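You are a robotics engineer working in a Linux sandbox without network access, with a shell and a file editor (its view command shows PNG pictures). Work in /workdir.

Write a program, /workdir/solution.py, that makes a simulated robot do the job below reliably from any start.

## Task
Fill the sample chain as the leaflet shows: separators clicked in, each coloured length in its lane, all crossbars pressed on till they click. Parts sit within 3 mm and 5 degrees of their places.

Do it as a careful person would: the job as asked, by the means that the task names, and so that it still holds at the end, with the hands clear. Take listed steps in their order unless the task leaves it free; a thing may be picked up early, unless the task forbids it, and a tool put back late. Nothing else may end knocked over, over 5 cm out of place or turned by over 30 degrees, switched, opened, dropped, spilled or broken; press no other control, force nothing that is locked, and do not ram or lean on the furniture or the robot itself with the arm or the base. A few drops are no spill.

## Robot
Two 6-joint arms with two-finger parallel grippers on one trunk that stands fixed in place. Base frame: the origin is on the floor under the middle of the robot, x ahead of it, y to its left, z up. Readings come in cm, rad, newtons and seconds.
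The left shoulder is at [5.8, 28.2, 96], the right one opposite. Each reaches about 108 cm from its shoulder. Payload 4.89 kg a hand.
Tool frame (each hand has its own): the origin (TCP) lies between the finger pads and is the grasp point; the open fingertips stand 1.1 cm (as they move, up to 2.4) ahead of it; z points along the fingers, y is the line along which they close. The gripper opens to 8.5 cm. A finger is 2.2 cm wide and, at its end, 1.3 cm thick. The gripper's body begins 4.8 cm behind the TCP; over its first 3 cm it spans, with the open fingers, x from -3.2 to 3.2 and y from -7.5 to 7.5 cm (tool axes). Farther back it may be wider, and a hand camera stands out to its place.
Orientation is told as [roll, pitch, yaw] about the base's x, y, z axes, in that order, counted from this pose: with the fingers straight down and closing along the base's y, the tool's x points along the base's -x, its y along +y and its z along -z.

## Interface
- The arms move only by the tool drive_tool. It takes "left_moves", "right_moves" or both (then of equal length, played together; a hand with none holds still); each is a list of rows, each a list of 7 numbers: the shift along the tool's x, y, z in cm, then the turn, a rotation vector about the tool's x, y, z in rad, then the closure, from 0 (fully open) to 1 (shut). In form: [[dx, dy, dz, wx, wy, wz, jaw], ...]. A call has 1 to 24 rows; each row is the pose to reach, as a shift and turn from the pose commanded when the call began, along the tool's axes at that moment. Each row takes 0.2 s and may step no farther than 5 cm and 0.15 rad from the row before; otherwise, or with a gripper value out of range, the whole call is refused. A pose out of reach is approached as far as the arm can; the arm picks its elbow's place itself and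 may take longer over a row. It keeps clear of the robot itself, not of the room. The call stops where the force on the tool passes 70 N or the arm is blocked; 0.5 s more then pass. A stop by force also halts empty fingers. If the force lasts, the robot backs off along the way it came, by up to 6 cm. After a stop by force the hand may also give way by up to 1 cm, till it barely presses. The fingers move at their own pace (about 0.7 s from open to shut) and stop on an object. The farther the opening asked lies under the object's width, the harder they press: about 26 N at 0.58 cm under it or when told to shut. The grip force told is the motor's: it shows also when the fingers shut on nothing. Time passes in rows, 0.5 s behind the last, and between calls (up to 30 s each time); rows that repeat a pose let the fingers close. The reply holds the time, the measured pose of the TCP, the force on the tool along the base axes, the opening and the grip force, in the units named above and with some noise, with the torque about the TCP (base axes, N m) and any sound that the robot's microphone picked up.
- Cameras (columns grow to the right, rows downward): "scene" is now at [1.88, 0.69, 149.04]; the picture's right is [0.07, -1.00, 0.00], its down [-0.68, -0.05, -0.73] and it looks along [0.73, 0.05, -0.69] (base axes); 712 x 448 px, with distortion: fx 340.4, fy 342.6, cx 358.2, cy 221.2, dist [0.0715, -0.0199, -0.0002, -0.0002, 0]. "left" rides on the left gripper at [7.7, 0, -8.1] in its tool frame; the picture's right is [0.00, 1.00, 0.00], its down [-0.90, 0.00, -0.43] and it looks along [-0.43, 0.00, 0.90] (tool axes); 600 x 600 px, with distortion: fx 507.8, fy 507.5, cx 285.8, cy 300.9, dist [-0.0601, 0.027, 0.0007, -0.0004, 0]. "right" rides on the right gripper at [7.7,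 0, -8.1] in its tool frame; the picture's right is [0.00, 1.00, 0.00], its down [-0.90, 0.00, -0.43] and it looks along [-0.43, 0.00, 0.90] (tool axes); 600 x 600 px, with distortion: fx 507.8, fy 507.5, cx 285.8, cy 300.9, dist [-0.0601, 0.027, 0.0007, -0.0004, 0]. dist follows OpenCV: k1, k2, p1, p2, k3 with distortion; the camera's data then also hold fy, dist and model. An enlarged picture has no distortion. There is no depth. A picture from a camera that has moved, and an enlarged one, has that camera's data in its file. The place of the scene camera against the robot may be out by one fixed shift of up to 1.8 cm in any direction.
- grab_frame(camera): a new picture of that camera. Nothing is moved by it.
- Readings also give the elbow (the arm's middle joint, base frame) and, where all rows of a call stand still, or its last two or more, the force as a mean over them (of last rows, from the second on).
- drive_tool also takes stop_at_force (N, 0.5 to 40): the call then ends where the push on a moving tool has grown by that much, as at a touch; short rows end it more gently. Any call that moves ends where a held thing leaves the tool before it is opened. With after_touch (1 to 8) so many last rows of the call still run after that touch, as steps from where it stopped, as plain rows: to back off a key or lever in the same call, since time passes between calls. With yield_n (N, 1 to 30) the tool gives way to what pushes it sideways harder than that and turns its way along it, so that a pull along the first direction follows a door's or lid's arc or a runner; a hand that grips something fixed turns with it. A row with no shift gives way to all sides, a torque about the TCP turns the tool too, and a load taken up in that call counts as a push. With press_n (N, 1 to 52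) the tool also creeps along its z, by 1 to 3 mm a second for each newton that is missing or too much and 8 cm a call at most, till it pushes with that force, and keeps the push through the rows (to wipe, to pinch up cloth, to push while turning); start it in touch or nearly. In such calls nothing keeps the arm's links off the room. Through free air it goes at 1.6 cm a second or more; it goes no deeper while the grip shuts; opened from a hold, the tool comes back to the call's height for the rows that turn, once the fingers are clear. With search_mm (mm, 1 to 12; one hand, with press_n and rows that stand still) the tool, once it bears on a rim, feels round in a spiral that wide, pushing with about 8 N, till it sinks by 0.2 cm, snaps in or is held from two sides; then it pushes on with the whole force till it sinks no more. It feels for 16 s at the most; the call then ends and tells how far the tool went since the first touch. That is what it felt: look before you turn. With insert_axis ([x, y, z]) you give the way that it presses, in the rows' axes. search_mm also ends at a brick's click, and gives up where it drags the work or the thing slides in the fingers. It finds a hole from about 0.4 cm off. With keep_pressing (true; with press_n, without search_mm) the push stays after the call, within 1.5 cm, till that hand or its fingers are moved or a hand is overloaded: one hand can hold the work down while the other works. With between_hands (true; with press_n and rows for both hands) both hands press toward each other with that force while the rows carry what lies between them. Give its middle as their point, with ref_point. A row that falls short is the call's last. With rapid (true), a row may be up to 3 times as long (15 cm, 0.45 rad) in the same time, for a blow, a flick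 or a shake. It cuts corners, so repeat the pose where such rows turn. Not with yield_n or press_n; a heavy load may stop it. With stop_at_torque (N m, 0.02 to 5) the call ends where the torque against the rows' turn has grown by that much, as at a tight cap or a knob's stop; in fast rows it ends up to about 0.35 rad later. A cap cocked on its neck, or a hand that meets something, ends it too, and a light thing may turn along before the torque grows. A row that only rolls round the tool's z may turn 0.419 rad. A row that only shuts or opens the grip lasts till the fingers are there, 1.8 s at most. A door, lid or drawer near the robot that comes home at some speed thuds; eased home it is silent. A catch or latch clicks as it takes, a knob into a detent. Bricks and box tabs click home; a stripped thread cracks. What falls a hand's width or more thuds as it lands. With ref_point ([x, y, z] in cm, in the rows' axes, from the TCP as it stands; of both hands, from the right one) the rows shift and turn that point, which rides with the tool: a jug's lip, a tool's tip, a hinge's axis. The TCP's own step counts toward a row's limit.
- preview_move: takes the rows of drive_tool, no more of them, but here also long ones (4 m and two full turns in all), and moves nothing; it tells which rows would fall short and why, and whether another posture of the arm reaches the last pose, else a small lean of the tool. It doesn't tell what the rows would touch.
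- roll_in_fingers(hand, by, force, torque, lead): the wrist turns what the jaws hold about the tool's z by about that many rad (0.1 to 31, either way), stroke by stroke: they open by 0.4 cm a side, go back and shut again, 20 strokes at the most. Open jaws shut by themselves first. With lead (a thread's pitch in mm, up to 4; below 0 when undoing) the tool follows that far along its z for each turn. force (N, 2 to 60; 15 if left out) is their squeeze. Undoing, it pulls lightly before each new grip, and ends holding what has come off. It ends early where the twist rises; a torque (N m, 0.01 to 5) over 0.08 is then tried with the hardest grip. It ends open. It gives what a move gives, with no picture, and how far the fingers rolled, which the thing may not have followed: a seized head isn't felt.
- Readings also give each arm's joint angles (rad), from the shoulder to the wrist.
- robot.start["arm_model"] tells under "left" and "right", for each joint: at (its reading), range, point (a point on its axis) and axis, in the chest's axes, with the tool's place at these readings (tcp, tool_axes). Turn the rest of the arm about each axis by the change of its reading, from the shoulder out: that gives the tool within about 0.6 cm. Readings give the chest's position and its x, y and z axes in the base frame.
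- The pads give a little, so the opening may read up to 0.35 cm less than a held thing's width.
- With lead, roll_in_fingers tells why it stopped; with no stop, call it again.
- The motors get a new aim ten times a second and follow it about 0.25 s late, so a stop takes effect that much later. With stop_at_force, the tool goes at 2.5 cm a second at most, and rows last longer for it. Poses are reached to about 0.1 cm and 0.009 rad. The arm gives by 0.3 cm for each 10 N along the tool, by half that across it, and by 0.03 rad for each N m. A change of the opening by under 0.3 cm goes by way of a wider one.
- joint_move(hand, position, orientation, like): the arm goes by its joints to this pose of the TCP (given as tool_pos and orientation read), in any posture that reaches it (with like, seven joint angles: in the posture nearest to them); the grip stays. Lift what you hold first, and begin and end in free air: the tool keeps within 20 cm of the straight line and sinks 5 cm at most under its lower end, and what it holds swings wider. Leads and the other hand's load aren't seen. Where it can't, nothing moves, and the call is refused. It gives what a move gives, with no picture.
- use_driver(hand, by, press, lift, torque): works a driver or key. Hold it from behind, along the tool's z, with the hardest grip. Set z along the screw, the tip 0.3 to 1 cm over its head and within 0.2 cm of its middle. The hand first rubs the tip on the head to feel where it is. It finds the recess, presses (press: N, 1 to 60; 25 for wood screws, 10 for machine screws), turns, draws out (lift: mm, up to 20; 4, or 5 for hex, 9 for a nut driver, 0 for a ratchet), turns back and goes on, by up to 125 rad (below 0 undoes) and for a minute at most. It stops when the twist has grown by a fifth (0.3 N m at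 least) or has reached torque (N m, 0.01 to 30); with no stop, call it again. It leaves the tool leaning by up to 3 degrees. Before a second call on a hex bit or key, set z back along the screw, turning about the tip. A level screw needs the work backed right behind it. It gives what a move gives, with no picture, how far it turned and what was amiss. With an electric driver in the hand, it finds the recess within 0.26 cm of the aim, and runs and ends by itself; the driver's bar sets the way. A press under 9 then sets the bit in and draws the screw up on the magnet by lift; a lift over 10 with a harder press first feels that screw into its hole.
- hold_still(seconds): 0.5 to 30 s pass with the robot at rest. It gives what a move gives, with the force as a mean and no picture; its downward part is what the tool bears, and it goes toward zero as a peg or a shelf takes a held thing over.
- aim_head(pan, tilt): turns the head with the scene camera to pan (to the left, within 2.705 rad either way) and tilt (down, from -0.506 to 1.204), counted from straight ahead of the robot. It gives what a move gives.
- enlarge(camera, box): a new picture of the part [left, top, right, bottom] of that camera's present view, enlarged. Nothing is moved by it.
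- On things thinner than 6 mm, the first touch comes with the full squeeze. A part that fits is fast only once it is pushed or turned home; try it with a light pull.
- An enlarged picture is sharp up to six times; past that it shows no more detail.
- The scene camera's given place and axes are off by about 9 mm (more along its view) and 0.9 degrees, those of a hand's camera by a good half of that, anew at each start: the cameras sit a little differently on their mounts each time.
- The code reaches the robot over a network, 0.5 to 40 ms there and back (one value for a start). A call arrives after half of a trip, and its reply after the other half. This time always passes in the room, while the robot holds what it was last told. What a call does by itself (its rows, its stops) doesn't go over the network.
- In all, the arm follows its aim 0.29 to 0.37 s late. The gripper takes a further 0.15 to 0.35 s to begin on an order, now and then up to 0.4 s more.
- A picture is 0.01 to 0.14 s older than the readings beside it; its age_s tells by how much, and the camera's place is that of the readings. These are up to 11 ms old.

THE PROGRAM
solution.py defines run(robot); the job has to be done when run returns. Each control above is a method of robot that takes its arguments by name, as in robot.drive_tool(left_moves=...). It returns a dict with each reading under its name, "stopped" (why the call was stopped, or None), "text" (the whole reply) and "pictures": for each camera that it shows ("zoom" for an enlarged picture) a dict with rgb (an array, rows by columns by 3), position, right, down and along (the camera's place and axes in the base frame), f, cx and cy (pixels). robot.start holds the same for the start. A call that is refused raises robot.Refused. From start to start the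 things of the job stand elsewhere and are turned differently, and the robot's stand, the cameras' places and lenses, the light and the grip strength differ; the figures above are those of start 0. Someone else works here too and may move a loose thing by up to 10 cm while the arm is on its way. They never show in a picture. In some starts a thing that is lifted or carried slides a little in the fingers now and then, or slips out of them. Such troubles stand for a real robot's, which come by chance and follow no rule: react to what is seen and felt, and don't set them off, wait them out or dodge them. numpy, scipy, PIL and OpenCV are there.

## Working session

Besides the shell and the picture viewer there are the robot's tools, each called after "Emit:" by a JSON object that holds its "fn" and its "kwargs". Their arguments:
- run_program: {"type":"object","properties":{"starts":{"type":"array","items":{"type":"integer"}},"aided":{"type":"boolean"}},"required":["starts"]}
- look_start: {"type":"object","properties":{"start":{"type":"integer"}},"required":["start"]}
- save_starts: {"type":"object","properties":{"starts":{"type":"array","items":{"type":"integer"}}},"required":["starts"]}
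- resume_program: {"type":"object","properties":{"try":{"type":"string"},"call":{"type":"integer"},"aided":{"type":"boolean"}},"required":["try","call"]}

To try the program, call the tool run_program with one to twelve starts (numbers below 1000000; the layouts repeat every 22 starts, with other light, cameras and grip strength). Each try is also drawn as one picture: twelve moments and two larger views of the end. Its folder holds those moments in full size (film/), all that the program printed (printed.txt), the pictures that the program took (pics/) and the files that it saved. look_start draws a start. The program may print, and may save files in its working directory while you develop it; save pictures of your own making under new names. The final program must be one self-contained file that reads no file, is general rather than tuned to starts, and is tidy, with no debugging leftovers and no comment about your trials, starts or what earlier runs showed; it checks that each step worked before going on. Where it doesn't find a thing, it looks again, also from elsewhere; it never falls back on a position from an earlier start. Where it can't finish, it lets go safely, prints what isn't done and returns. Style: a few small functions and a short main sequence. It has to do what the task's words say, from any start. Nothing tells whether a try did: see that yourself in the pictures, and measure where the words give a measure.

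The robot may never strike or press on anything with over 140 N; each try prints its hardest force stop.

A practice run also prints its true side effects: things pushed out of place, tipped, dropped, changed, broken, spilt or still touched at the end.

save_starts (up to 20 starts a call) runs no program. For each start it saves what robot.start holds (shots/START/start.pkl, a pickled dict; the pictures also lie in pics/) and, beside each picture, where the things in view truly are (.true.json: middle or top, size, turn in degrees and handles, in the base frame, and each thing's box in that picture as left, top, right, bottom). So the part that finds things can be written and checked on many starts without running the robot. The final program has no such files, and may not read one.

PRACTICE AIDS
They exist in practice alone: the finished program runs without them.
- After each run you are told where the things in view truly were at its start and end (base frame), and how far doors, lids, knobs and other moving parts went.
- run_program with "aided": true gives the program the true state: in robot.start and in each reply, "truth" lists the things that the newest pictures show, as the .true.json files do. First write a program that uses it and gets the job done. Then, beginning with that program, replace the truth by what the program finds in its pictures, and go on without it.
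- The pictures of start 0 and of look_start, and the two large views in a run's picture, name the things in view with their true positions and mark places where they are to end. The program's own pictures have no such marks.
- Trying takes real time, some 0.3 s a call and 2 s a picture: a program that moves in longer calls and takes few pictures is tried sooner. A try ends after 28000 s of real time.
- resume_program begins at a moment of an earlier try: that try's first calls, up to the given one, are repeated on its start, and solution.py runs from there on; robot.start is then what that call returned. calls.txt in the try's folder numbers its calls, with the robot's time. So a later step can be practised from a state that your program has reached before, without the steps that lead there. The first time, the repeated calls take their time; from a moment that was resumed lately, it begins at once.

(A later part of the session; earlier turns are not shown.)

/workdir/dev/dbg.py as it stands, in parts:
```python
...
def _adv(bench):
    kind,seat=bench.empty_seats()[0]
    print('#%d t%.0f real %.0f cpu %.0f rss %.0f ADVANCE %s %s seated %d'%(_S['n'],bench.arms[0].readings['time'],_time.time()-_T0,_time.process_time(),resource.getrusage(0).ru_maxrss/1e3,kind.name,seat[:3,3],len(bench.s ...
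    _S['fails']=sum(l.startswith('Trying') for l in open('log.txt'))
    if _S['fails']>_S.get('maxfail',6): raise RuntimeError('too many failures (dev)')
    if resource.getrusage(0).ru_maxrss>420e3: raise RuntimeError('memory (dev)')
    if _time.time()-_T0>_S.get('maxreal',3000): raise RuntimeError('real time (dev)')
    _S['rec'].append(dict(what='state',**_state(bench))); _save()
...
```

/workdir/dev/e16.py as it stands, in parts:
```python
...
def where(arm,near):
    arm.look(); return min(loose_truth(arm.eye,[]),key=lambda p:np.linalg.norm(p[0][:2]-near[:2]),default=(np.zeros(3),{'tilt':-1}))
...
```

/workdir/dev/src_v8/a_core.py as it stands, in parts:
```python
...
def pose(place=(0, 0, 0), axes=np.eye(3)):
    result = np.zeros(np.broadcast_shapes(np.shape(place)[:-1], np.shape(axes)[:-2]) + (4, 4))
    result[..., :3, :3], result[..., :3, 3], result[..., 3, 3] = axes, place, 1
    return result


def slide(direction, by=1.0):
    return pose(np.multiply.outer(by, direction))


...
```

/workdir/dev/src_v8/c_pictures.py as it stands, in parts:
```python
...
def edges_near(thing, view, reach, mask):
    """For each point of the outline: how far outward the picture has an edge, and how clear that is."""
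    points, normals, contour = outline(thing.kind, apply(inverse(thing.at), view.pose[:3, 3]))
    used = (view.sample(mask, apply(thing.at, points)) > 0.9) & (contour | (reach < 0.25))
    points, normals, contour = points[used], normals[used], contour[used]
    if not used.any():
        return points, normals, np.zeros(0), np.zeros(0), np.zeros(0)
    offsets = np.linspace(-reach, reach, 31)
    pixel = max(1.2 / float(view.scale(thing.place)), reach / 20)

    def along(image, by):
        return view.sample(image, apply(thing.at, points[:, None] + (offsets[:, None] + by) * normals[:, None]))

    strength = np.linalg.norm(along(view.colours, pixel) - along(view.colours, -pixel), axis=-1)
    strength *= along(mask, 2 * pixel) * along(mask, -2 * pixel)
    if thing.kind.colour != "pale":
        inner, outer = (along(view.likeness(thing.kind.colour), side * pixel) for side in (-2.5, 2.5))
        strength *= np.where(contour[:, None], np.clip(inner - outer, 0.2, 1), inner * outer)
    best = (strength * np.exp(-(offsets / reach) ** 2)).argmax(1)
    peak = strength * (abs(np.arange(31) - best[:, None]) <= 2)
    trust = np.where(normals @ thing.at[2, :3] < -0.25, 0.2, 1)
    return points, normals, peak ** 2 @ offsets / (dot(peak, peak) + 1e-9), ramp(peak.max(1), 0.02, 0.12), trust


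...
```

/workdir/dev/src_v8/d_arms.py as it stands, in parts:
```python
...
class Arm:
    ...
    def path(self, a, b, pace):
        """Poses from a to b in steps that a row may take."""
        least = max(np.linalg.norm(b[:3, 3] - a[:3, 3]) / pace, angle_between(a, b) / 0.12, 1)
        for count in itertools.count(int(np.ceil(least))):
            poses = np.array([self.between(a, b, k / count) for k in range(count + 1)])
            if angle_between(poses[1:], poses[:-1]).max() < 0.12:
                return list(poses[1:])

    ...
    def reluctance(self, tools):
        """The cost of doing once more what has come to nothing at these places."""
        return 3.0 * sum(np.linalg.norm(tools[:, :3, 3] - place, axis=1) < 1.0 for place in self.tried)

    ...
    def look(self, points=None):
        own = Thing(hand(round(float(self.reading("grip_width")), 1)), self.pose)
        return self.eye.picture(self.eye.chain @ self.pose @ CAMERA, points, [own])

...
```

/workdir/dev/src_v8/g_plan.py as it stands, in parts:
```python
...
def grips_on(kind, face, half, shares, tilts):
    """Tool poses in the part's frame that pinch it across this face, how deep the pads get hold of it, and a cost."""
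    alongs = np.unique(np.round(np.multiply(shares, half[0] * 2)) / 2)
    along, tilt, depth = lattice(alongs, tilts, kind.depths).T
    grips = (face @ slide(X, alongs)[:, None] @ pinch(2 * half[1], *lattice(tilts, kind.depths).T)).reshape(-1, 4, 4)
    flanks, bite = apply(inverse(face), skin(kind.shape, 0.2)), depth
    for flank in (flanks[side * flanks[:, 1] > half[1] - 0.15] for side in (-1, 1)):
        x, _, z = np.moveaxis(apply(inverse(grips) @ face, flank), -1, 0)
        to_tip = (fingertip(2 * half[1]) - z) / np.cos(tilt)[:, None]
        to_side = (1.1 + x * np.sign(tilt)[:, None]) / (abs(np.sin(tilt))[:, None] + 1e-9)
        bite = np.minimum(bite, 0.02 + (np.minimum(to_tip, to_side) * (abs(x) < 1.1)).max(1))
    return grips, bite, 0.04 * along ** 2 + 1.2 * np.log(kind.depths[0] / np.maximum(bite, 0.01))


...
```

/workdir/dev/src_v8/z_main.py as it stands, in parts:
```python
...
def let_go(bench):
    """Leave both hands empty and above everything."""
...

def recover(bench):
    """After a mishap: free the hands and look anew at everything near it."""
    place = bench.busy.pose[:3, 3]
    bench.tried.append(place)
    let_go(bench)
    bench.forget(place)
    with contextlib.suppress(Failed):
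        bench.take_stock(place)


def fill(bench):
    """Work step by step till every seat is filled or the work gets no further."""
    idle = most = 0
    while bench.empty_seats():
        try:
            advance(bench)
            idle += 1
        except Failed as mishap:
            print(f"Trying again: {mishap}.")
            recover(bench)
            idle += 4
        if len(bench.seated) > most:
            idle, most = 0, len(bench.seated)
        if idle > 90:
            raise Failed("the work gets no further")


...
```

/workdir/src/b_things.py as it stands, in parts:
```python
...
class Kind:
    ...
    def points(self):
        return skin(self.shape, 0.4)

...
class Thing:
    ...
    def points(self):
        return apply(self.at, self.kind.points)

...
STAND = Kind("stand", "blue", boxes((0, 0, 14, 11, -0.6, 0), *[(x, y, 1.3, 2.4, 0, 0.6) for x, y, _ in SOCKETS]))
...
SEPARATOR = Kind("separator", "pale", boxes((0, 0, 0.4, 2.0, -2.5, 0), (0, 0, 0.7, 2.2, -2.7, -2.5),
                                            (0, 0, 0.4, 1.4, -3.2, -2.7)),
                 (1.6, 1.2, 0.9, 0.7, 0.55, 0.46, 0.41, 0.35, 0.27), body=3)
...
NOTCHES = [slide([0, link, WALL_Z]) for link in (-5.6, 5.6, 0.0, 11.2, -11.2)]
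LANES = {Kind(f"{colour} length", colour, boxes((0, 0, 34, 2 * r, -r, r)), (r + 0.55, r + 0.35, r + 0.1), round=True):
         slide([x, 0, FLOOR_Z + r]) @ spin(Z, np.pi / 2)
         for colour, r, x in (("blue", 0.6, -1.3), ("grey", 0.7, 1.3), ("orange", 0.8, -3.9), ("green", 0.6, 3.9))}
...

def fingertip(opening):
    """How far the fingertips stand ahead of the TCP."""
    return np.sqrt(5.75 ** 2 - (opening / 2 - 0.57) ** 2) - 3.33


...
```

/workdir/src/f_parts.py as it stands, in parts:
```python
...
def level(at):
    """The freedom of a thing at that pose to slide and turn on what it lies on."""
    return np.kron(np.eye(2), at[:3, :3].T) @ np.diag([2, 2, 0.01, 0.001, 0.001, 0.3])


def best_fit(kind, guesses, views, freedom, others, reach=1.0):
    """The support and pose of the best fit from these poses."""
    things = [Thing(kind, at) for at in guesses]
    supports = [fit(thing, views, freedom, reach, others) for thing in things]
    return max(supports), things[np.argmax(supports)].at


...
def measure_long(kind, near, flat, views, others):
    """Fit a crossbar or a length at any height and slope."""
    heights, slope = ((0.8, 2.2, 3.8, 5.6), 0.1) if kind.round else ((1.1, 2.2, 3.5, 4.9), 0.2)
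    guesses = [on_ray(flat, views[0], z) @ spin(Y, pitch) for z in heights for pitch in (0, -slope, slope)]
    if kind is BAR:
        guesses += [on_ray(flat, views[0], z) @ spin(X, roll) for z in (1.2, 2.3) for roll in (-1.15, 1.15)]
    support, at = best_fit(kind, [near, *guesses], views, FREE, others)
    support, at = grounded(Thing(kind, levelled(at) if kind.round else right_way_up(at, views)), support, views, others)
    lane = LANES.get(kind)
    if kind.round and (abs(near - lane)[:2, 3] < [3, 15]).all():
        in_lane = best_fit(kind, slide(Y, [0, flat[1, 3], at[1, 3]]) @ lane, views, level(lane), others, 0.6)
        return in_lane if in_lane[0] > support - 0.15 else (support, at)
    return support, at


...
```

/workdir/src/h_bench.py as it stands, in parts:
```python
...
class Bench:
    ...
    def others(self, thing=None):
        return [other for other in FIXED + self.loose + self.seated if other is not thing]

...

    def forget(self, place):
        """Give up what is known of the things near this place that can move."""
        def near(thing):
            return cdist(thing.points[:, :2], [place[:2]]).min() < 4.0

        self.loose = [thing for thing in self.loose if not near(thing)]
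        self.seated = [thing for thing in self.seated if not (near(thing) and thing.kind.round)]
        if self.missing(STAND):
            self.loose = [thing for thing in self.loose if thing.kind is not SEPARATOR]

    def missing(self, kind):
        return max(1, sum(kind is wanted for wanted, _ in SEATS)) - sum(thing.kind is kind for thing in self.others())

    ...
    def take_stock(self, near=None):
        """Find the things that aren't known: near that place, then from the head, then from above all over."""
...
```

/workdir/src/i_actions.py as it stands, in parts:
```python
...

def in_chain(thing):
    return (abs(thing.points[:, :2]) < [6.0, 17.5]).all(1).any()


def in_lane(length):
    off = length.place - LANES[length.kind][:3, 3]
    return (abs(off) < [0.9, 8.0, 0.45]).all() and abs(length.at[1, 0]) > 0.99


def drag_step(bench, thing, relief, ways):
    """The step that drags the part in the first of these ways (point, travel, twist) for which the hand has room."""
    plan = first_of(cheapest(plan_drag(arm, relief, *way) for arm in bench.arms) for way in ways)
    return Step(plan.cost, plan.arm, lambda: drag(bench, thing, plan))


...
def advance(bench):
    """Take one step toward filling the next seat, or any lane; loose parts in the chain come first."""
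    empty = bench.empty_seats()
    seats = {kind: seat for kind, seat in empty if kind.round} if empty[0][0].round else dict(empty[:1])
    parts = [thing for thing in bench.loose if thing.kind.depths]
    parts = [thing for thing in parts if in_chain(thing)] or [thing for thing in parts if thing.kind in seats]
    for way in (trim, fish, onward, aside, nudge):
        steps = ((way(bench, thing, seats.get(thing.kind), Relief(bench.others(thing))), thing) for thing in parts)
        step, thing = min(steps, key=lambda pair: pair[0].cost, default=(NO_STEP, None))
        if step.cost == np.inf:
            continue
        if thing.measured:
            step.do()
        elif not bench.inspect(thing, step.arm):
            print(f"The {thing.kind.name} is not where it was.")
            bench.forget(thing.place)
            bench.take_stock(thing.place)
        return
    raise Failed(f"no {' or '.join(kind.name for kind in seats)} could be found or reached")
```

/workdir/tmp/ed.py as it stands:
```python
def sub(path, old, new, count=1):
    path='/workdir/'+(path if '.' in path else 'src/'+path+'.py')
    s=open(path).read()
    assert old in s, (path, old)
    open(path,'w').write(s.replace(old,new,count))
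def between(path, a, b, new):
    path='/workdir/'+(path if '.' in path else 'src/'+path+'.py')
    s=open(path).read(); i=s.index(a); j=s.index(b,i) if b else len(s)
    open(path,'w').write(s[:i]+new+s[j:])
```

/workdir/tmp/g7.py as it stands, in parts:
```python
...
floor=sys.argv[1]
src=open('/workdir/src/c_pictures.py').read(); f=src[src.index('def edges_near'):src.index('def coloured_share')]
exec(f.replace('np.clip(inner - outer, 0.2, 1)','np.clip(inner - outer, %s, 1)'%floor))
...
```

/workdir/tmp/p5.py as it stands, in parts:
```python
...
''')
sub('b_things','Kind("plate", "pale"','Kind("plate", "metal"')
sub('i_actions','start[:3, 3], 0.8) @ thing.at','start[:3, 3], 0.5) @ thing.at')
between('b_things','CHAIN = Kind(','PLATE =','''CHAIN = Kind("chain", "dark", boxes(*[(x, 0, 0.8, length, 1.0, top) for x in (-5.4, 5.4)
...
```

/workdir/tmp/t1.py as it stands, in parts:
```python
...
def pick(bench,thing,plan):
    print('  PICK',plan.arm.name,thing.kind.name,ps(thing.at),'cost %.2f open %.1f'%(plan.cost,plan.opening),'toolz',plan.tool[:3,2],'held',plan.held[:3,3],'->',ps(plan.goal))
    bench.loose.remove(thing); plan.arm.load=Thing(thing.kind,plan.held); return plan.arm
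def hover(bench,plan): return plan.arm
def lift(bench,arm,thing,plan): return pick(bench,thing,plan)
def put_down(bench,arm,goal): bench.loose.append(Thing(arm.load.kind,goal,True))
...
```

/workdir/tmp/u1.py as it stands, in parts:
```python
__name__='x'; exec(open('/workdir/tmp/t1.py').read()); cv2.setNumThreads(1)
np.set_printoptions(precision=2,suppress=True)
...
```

```bash
cd /workdir; cp -r src dev/src_v9; cat > tmp/p30.py <<'EOF'
import sys; sys.path.insert(0,'/workdir/tmp')
from ed import *
sub('c_pictures','''        strength *= np.where(contour[:, None], np.clip(inner - outer, 0.2, 1), inner * outer)
''','''        least = 0.5 if thing.kind.colour == "grey" else 0.2
        strength *= np.where(contour[:, None], np.clip(inner - outer, least, 1), inner * outer)
''')
sub('f_parts','''        in_lane = best_fit(kind, slide(Y, [0, flat[1, 3], at[1, 3]]) @ lane, views, level(lane), others, 0.6)
        return in_lane if in_lane[0] > support - 0.15 else (support, at)
''','''        laid = best_fit(kind, slide(Y, [0, flat[1, 3], at[1, 3]]) @ lane, views, level(lane), others, 0.6)
        return laid if laid[0] > support - 0.15 else (support, at)
''')
sub('b_things','(r + 0.55, r + 0.35, r + 0.1), round=True):','(r + 0.55, r + 0.35, r + 0.2, r + 0.1), round=True):')
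sub('g_plan','''    return grips, bite, 0.04 * along ** 2 + 1.2 * np.log(kind.depths[0] / np.maximum(bite, 0.01))
''','''    widest = half[2] if kind.round else 0
    return grips, bite, 0.04 * along ** 2 + 1.2 * np.log((kind.depths[0] - widest) / np.maximum(bite - widest, 0.01))
''')
sub('d_arms','''np.linalg.norm(tools[:, :3, 3] - place, axis=1) < 1.0''','''np.linalg.norm(tools[:, :2, 3] - place[:2], axis=1) < 1.0''')
between('h_bench','    def forget(self, place):','    def missing(','''    def forget(self, place, reach=4.0):
        """Give up what is known of the things near this place that can move; lengths in their lanes get another look."""
        near = [thing for thing in self.others() if cdist(thing.points[:, :2], [place[:2]]).min() < reach]
        laid = [thing for thing in near if thing.kind.round and in_lane(thing)]
        self.loose = [thing for thing in self.loose if thing not in near] + [Thing(t.kind, t.at.copy()) for t in laid]
        self.seated = [thing for thing in self.seated if thing not in laid]
        if self.missing(STAND):
            self.loose = [thing for thing in self.loose if thing.kind is not SEPARATOR]

''')
between('i_actions','def in_chain(thing):','def drag_step(','')
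sub('b_things','''def fingertip(opening):''','''def in_chain(thing):
    return (abs(thing.points[:, :2]) < [6.0, 17.5]).all(1).any()


def in_lane(length):
    off = length.place - LANES[length.kind][:3, 3]
    return (abs(off) < [0.9, 8.0, 0.45]).all() and abs(length.at[1, 0]) > 0.99


def fingertip(opening):''')
sub('i_actions','''            bench.forget(thing.place)
''','''            bench.loose.remove(thing)
            bench.forget(thing.place)
''')
between('z_main','def recover(bench):','def fill(','''def recover(bench):
    """After a mishap: free the hands and look anew at everything near it, and farther round if it isn't the first there."""
    place = bench.busy.pose[:3, 3]
    again = any(np.linalg.norm((place - earlier)[:2]) < 4.0 for earlier in bench.tried)
    bench.tried.append(place)
    let_go(bench)
    bench.forget(place, 12.0 if again else 4.0)
    with contextlib.suppress(Failed):
        bench.take_stock(place)


''')
EOF
python3 tmp/p30.py; python3 dev/mk.py; cat tmp/t1.py; grep -n "fish\|PICK\|DRAG\|Trying\|grip " runs/025_start91/log.txt | cut -c1-230 | head -70
```

```text
1673 lines
exec(open('/workdir/dev/fake.py').read())
import resource
def state_bench(run,k):
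    st=[r for r in pickle.load(open(f'/workdir/runs/{run}/rec.pkl','rb')) if r['what']=='state'][k]
    b=fake(st['cal']['left'][0]); b.loose,b.seated=([Thing(KINDS[n],at,True) for n,at in st[k] if KINDS[n] is not BACKDROP] for k in('loose','seated'))
    for t in b.seated: t.at=min((s for k,s in SEATS if k is t.kind),key=lambda s:abs(s-t.at).sum())
    return b
LOG=[]
def pick(bench,thing,plan):
    print('  PICK',plan.arm.name,thing.kind.name,ps(thing.at),'cost %.2f open %.1f'%(plan.cost,plan.opening),'toolz',plan.tool[:3,2],'held',plan.held[:3,3],'->',ps(plan.goal))
    bench.loose.remove(thing); plan.arm.load=Thing(thing.kind,plan.held); return plan.arm
def hover(bench,plan): return plan.arm
def lift(bench,arm,thing,plan): return pick(bench,thing,plan)
def put_down(bench,arm,goal): bench.loose.append(Thing(arm.load.kind,goal,True))
def click_in(bench,arm,seat): bench.seated.append(Thing(arm.load.kind,seat))
def lay(bench,arm,goal): bench.loose.append(Thing(arm.load.kind,LANES[arm.load.kind].copy(),True))
def hand_over(bench,arm,offer): return arm
def drag(bench,thing,plan):
    print('  DRAG',plan.arm.name,thing.kind.name,ps(thing.at),'tool',ps(plan.tool),'by',plan.goal[:3,3]-plan.tool[:3,3]); bench.tried.append(plan.tool[:3,3])
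    if thing.kind is BAR and on_edge(thing): thing.at=levelled(thing.at)@slide(Z,-.6)@spin(X,np.pi)
    thing.at=slide(plan.goal[:3,3]-plan.tool[:3,3])@thing.at; thing.at=rested(thing,Relief(bench.others(thing)))
def play(b,n=40):
    for k in range(n):
        if not b.empty_seats(): print('DONE'); return
        t=time.time()
        try: advance(b)
        except Failed as e: print('FAILED',e); return
        if time.time()-t>2: print('     %.1fs'%(time.time()-t))
if __name__=='__main__':
  for run in sys.argv[1:]:
    print('==',run); t=time.time(); play(state_bench(run,0)); print('total %.0fs rss %.0f'%(time.time()-t,resource.getrusage(0).ru_maxrss/1e3))
68: #151 PICK left separator cost 0.01 open 3.6 toolz [-0.  0. -1.] held [ 0.  -0.   0.8] -> (2.60 -5.60 4.30 | yaw 180 xz 0.00 yz 0.00 zz 1.00) bite 1.60 from (0.90 28.61 3.90 | yaw 170 xz 0.00 yz -0.00 zz 1.00) tooly [0.17 0.99 
69:   #157 grip w 2.02 f 30 tool [ 0.92 28.55  4.72] held [0.03 0.06 0.82]
70:Trying again: the separator slipped out.
80: #178 PICK left separator cost 0.01 open 3.6 toolz [-0.    0.01 -1.  ] held [-0.   0.   0.8] -> (2.60 -5.60 4.30 | yaw 0 xz 0.00 yz 0.00 zz 1.00) bite 1.60 from (1.14 23.43 3.16 | yaw -8 xz -0.00 yz 0.01 zz 1.00) tooly [0.13 0.
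81:   #183 grip w 2.00 f 30 tool [ 1.2  23.41  4.02] held [0.07 0.01 0.86]
82:Trying again: the separator slipped out.
97: #210 PICK left separator cost 0.01 open 3.6 toolz [-0.  0. -1.] held [ 0.  -0.   0.8] -> (2.60 -5.60 4.30 | yaw 180 xz 0.00 yz 0.00 zz 1.00) bite 1.60 from (-3.54 29.31 3.90 | yaw 171 xz 0.00 yz -0.00 zz 1.00) tooly [0.16 0.99
98:   #216 grip w 1.98 f 30 tool [-3.58 29.36  4.67] held [-0.05 -0.03  0.77]
102: #227 PICK left separator cost 0.01 open 3.6 toolz [-0.  0. -1.] held [ 0.  -0.   0.8] -> (0.00 -5.60 4.30 | yaw 180 xz 0.00 yz 0.00 zz 1.00) bite 1.60 from (-7.99 30.05 3.90 | yaw 170 xz 0.00 yz -0.00 zz 1.00) tooly [0.17 0.9
103:   #233 grip w 2.03 f 30 tool [-8.02 30.03  4.82] held [-0.02  0.02  0.92]
107: #244 PICK left separator cost 0.01 open 3.6 toolz [-0.  0. -1.] held [ 0.  -0.   0.8] -> (-2.60 -5.60 4.30 | yaw 180 xz 0.00 yz 0.00 zz 1.00) bite 1.60 from (1.79 34.14 3.90 | yaw 171 xz 0.00 yz -0.00 zz 1.00) tooly [0.16 0.9
108:   #250 grip w 2.01 f 30 tool [ 1.8  34.13  4.61] held [0.   0.01 0.71]
109:Trying again: the separator slipped out.
118: #271 DRAG left separator at (-1.05 -2.87 3.81 | yaw 90 xz 0.00 yz -0.20 zz -0.98) by [1.42 0.24 0.  ]
123: #284 DRAG left separator at (-2.57 -2.86 4.27 | yaw 180 xz -0.34 yz 0.00 zz -0.94) by [1.4  0.08 0.  ]
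128: #297 DRAG left separator at (-2.94 -2.86 4.07 | yaw 180 xz 0.00 yz 0.00 zz -1.00) by [ 0.96  0.02 -0.  ]
133: #310 DRAG left separator at (0.09 -2.85 3.81 | yaw 90 xz 0.00 yz -0.20 zz -0.98) by [ 0.58  0.18 -0.  ]
138: #326 DRAG right separator at (-1.11 -2.84 4.04 | yaw -90 xz 0.00 yz 0.00 zz -1.00) by [0.33 0.07 0.  ]
143: #342 PICK right separator cost 0.00 open 3.7 toolz [-0.1  0.  -1. ] held [ 0.05 -1.59  2.16] -> None bite 0.15 from (0.02 -2.87 1.20 | yaw 167 xz -1.00 yz 0.01 zz -0.06) tooly [-0.99  0.01  0.1 ]
146:   #350 grip gently w 2.68 f 1 tool [-1.26 -2.81  3.87] held [ 0.05 -1.54  2.52]
147:Trying again: the fingers missed the separator.
156: #369 DRAG left separator at (0.10 -2.83 3.82 | yaw 90 xz 0.00 yz -0.20 zz -0.98) by [0.28 0.06 0.  ]
161: #385 DRAG left separator at (0.15 -2.82 3.81 | yaw 90 xz 0.00 yz -0.20 zz -0.98) by [0.22 0.04 0.  ]
166: #406 PICK right separator cost 0.00 open 3.7 toolz [-0.1  0.  -1. ] held [-0.03 -1.59  2.16] -> None bite 0.15 from (0.15 -2.77 1.21 | yaw -180 xz -1.00 yz -0.00 zz -0.05) tooly [-1.   0.   0.1]
170:   #414 grip gently w 2.66 f 1 tool [-1.12 -2.93  3.89] held [-0.14 -1.53  2.54]
171:Trying again: the fingers missed the separator.
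180: #436 PICK right separator cost 0.00 open 3.7 toolz [-0.1  0.  -1. ] held [-0.01 -1.59  2.18] -> None bite 0.15 from (0.09 -2.80 1.19 | yaw 179 xz -1.00 yz 0.00 zz -0.08) tooly [-0.99  0.01  0.1 ]
183:   #443 grip gently w 2.76 f 0 tool [-1.33 -2.82  4.01] held [-0.03 -1.72  2.65]
184:Trying again: the fingers missed the separator.
195: #469 DRAG left separator at (-2.69 -2.74 4.06 | yaw 180 xz 0.00 yz 0.00 zz -1.00) by [ 1.01 -0.06  0.  ]
200: #486 PICK right separator cost 0.00 open 3.7 toolz [-0.1  0.  -1. ] held [-0.01 -1.59  2.15] -> None bite 0.15 from (0.13 -2.79 1.22 | yaw -154 xz -1.00 yz -0.03 zz -0.06) tooly [-1.  -0.   0.1]
203:   #494 grip gently w 2.70 f 2 tool [-1.24 -2.83  3.91] held [-0.03 -1.63  2.54]
204:Trying again: the fingers missed the separator.
213: #513 DRAG left separator at (-2.37 -2.81 4.04 | yaw 180 xz 0.00 yz 0.00 zz -1.00) by [0.39 0.01 0.  ]
218: #531 PICK right separator cost 0.00 open 3.7 toolz [-0.1  0.  -1. ] held [-0.01 -1.59  2.13] -> None bite 0.15 from (0.21 -2.80 1.23 | yaw 147 xz -1.00 yz 0.05 zz -0.08) tooly [-1.   0.   0.1]
221:   #539 grip gently w 2.62 f 3 tool [-1.13 -2.75  3.95] held [ 0.04 -1.6   2.57]
222:Trying again: the fingers missed the separator.
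231: #561 PICK right separator cost 0.00 open 3.7 toolz [-0.1  0.  -1. ] held [ 0.01 -1.59  2.13] -> None bite 0.15 from (0.07 -2.82 1.23 | yaw 29 xz 0.99 yz 0.05 zz -0.09) tooly [-0.99  0.    0.1 ]
234:   #569 grip gently w 2.69 f 1 tool [-1.36 -2.82  3.87] held [-0.   -1.69  2.48]
235:Trying again: the fingers missed the separator.
244: #588 DRAG left separator at (-0.05 -2.78 3.80 | yaw 90 xz 0.00 yz -0.20 zz -0.98) by [ 0.42 -0.01  0.  ]
249: #604 DRAG left separator at (-2.53 -2.67 4.04 | yaw 180 xz 0.00 yz 0.00 zz -1.00) by [ 0.55 -0.14  0.  ]
254: #625 PICK right separator cost 0.00 open 3.7 toolz [-0.1  0.  -1. ] held [ 0.07 -1.58  2.06] -> None bite 0.15 from (0.11 -2.86 1.30 | yaw -123 xz -1.00 yz -0.05 zz -0.04) tooly [-0.99 -0.01  0.1 ]
256:   #632 grip gently w 3.15 f 6 tool [-1.32 -2.81  3.72] held [ 0.05 -1.67  2.26]
257:Trying again: the separator slipped out.
266: #652 DRAG left separator at (0.07 -2.95 3.80 | yaw 90 xz 0.00 yz -0.20 zz -0.98) by [0.3 0.1 0. ]
271: #668 DRAG left separator at (0.08 -2.93 3.80 | yaw 90 xz 0.00 yz -0.20 zz -0.98) by [0.29 0.07 0.  ]
276: #689 PICK right separator cost 0.00 open 3.7 toolz [-0.1  0.  -1. ] held [ 0.18 -1.58  2.06] -> None bite 0.15 from (0.13 -2.96 1.31 | yaw 126 xz -1.00 yz 0.04 zz -0.03) tooly [-0.99 -0.01  0.1 ]
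278:   #696 grip gently w 3.08 f 6 tool [-1.18 -2.87  3.71] held [ 0.11 -1.55  2.25]
279:Trying again: the separator slipped out.
288: #716 DRAG left separator at (0.14 -3.06 3.79 | yaw 90 xz 0.00 yz -0.20 zz -0.98) by [ 0.23  0.25 -0.  ]
293: #734 PICK right separator cost 0.00 open 3.7 toolz [-0.1  0.  -1. ] held [ 0.11 -1.59  2.17] -> None bite 0.15 from (0.06 -2.92 1.20 | yaw 9 xz 1.00 yz 0.01 zz -0.08) tooly [-0.99  0.    0.1 ]
296:   #742 grip gently w 2.68 f 4 tool [-1.25 -2.76  3.87] held [ 0.16 -1.59  2.51]
297:Trying again: the fingers missed the separator.
306: #761 DRAG left separator at (-1.78 -3.81 4.11 | yaw 150 xz 0.00 yz 0.00 zz -1.00) by [0.39 0.11 0.  ]
311: #777 PICK right separator cost 0.00 open 3.7 toolz [-0.1  0.  -1. ] held [ 0.05 -1.59  2.17] -> None bite 0.15 from (0.12 -2.86 1.20 | yaw 173 xz -1.00 yz 0.01 zz -0.06) tooly [-0.99  0.01  0.1 ]
313:   #785 grip gently w 2.67 f 3 tool [-1.09 -2.69  3.82] held [ 0.17 -1.48  2.48]
314:Trying again: the fingers missed the separator.
323: #807 PICK right separator cost 0.00 open 3.7 toolz [-0.1  0.  -1. ] held [ 0.06 -1.59  2.18] -> None bite 0.15 from (0.02 -2.87 1.19 | yaw 179 xz -1.00 yz 0.00 zz -0.06) tooly [-0.99  0.01  0.1 ]
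326:   #815 grip gently w 2.61 f 4 tool [-1.24 -2.81  3.9 ] held [ 0.04 -1.53  2.57]
327:Trying again: the fingers missed the separator.
336: #834 DRAG left separator at (-2.38 -2.86 4.04 | yaw 180 xz 0.00 yz 0.00 zz -1.00) by [0.4  0.06 0.  ]
341: #852 PICK right separator cost 0.00 open 3.7 toolz [-0.1  0.  -1. ] held [-0.05 -1.59  2.17] -> None bite 0.15 from (0.13 -2.75 1.20 | yaw 7 xz 1.00 yz 0.01 zz -0.07) tooly [-1.   0.   0.1]
343:   #860 grip gently w 2.63 f 4 tool [-1.19 -2.8   3.89] held [-0.05 -1.59  2.54]
344:Trying again: the fingers missed the separator.
353: #879 DRAG left separator at (-2.35 -2.77 4.04 | yaw 180 xz 0.00 yz 0.00 zz -1.00) by [ 0.37 -0.03  0.  ]
358: #895 PICK right separator cost 0.00 open 3.7 toolz [-0.1  0.  -1. ] held [ 0.04 -1.59  2.15] -> None bite 0.15 from (0.11 -2.84 1.21 | yaw -158 xz -1.00 yz -0.03 zz -0.07) tooly [-1.  -0.   0.1]
362:   #902 grip gently w 2.64 f 2 tool [-1.26 -2.72  3.93] held [ 0.13 -1.64  2.56]
363:Trying again: the fingers missed the separator.
```

```bash
cd /workdir; export OMP_NUM_THREADS=1; (timeout 400 python3 tmp/t1.py 025_start90 025_start98 | grep -v "separator\|crossbar" | cut -c1-200 > tmp/o1.txt &  timeout 400 python3 tmp/t1.py 025_start92 025_start96 | grep -v "separator\|crossbar" | cut -c1-200 > tmp/o2.txt; wait); cat tmp/o1.txt tmp/o2.txt
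```

```text
== 025_start90
  PICK left orange length (-1.3 -5.0 2.4 | yaw 93 xz -0.00 yz 0.00 zz 1.00) cost 1.35 open 2.5 toolz [-0.18 -0.21 -0.96] held [-1.36 -0.    2.35] -> (15.0 38.0 0.8 | yaw 180 xz 0.00 yz 0.00 zz 1.00)
  PICK left grey length (19.0 6.2 2.2 | yaw 89 xz 0.00 yz 0.00 zz 1.00) cost 1.09 open 2.8 toolz [ 0.2   0.   -0.98] held [0.   0.   2.07] -> (1.3 0.0 2.7 | yaw 90 xz 0.00 yz 0.00 zz 1.00)
     9.1s
  PICK left blue length (22.6 6.1 1.9 | yaw 89 xz 0.01 yz 0.00 zz 1.00) cost 1.69 open 2.6 toolz [ 0.2   0.   -0.98] held [-1.   -0.    1.87] -> (-1.3 0.0 3.8 | yaw 90 xz 0.00 yz 0.00 zz 1.00)
     8.6s
  PICK left green length (11.8 6.3 2.0 | yaw 89 xz 0.00 yz 0.00 zz 1.00) cost 2.30 open 2.6 toolz [ 0.  0. -1.] held [ 0.   -0.    1.87] -> (3.9 0.0 5.9 | yaw 90 xz 0.00 yz 0.00 zz 1.00)
     7.9s
  PICK left orange length (15.0 38.0 0.8 | yaw 180 xz 0.00 yz 0.00 zz 1.00) cost 2.38 open 3.0 toolz [ 0.  0. -1.] held [0.   0.   1.87] -> (-3.9 0.0 5.8 | yaw 90 xz 0.00 yz 0.00 zz 1.00)
     2.7s
DONE
total 39s rss 190
== 025_start98
  PICK right orange length (0.3 4.8 2.4 | yaw 76 xz -0.00 yz 0.00 zz 1.00) cost 0.37 open 3.0 toolz [-0. -0. -1.] held [-1.5   0.    1.87] -> (13.0 -42.0 0.8 | yaw 0 xz 0.00 yz 0.00 zz 1.00)
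  PICK left grey length (21.0 8.1 2.2 | yaw 93 xz -0.00 yz 0.00 zz 1.00) cost 1.22 open 2.8 toolz [ 0.39  0.02 -0.92] held [-1.   -0.    1.87] -> (1.3 0.0 3.0 | yaw 90 xz 0.00 yz 0.00 zz 1.00)
     9.1s
  PICK left blue length (24.6 8.3 2.1 | yaw 93 xz 0.00 yz 0.00 zz 1.00) cost 2.19 open 2.6 toolz [ 0.39 -0.18 -0.9 ] held [-0.87 -0.    2.26] -> (-1.3 0.0 3.8 | yaw 90 xz 0.00 yz 0.00 zz 1.00)
     9.8s
  PICK right orange length (13.0 -42.0 0.8 | yaw 0 xz 0.00 yz 0.00 zz 1.00) cost 2.37 open 3.0 toolz [ 0.  0. -1.] held [-0.    0.    1.87] -> (-3.9 0.0 5.8 | yaw 90 xz 0.00 yz 0.00 zz 1.00)
     13.9s
  PICK left green length (13.8 7.7 2.1 | yaw 93 xz 0.00 yz 0.00 zz 1.00) cost 2.48 open 2.6 toolz [ 0.2   0.01 -0.98] held [ 0.   -0.    1.87] -> (3.9 0.0 5.9 | yaw 90 xz 0.00 yz 0.00 zz 1.00)
     11.2s
     2.8s
     2.2s
DONE
total 60s rss 193
== 025_start92
  PICK left blue length (21.9 2.6 2.0 | yaw 91 xz -0.00 yz 0.00 zz 1.00) cost 1.17 open 2.6 toolz [ 0.39  0.01 -0.92] held [ 0.   -0.    1.87] -> (-1.3 0.0 2.9 | yaw 90 xz 0.00 yz 0.00 zz 1.00)
     9.6s
  PICK left green length (11.1 2.4 2.0 | yaw 91 xz -0.00 yz 0.00 zz 1.00) cost 2.67 open 2.1 toolz [ 0. -0. -1.] held [ 0.   -0.    1.87] -> (3.9 0.0 5.9 | yaw 90 xz 0.00 yz 0.00 zz 1.00)
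     9.0s
  PICK left orange length (14.7 2.5 2.2 | yaw 91 xz -0.00 yz 0.00 zz 1.00) cost 2.32 open 3.0 toolz [ 0.2   0.   -0.98] held [0.   0.   1.87] -> (-3.9 0.0 5.8 | yaw 90 xz 0.00 yz 0.00 zz 1.00)
     4.9s
  DRAG right grey length (27.3 -5.4 0.7 | yaw 89 xz -0.00 yz -0.00 zz 1.00) tool (26.7 -5.8 3.9 | yaw -150 xz -0.64 yz 0.00 zz -0.76) by [-1.8  -3.12  0.  ]
     2.9s
  PICK right grey length (25.5 -8.6 0.7 | yaw 89 xz 0.00 yz 0.00 zz 1.00) cost 6.43 open 2.8 toolz [ 0.19  0.39 -0.9 ] held [-3.12  0.    4.09] -> (1.3 0.0 4.5 | yaw 90 xz 0.00 yz 0.00 zz 1.00)
DONE
total 38s rss 174
== 025_start96
  PICK left grey length (20.3 0.5 2.1 | yaw 76 xz 0.00 yz 0.00 zz 1.00) cost 2.04 open 2.3 toolz [ 0.14 -0.24 -0.96] held [1.09 0.   1.86] -> (1.3 0.0 3.0 | yaw 90 xz 0.00 yz 0.00 zz 1.00)
     9.0s
  PICK right blue length (23.9 -0.4 1.9 | yaw 76 xz -0.00 yz 0.00 zz 1.00) cost 2.63 open 2.6 toolz [ 0.42  0.1  -0.9 ] held [-0.83  0.    2.45] -> (-1.3 0.0 3.5 | yaw 90 xz 0.00 yz 0.00 zz 1.00)
     10.2s
  PICK left orange length (16.9 1.4 2.2 | yaw 76 xz -0.00 yz 0.00 zz 1.00) cost 2.96 open 2.5 toolz [ 0.19 -0.05 -0.98] held [0.   0.   1.87] -> (-3.9 0.0 5.8 | yaw 90 xz 0.00 yz 0.00 zz 1.00)
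     11.8s
  PICK right green length (13.4 2.2 2.0 | yaw 76 xz 0.00 yz 0.00 zz 1.00) cost 2.58 open 2.6 toolz [ 0.19 -0.04 -0.98] held [-1.    0.    1.87] -> (3.9 0.0 5.9 | yaw 90 xz 0.00 yz 0.00 zz 1.00)
     9.0s
DONE
total 53s rss 174
```

```bash
cd /workdir; sed -i "s/_S.get('maxfail',6)/_S.get('maxfail',24)/; s/_S.get('maxreal',3000)/_S.get('maxreal',3500)/" dev/dbg.py; python3 dev/mk.py; df -h /workdir | tail -1; free -m | head -2
```

```text
1673 lines
/dev/vda        252G  8.2G   73G  11% /
               total        used        free      shared  buff/cache   available
Mem:            3987         381        3479          13         374        3605
```

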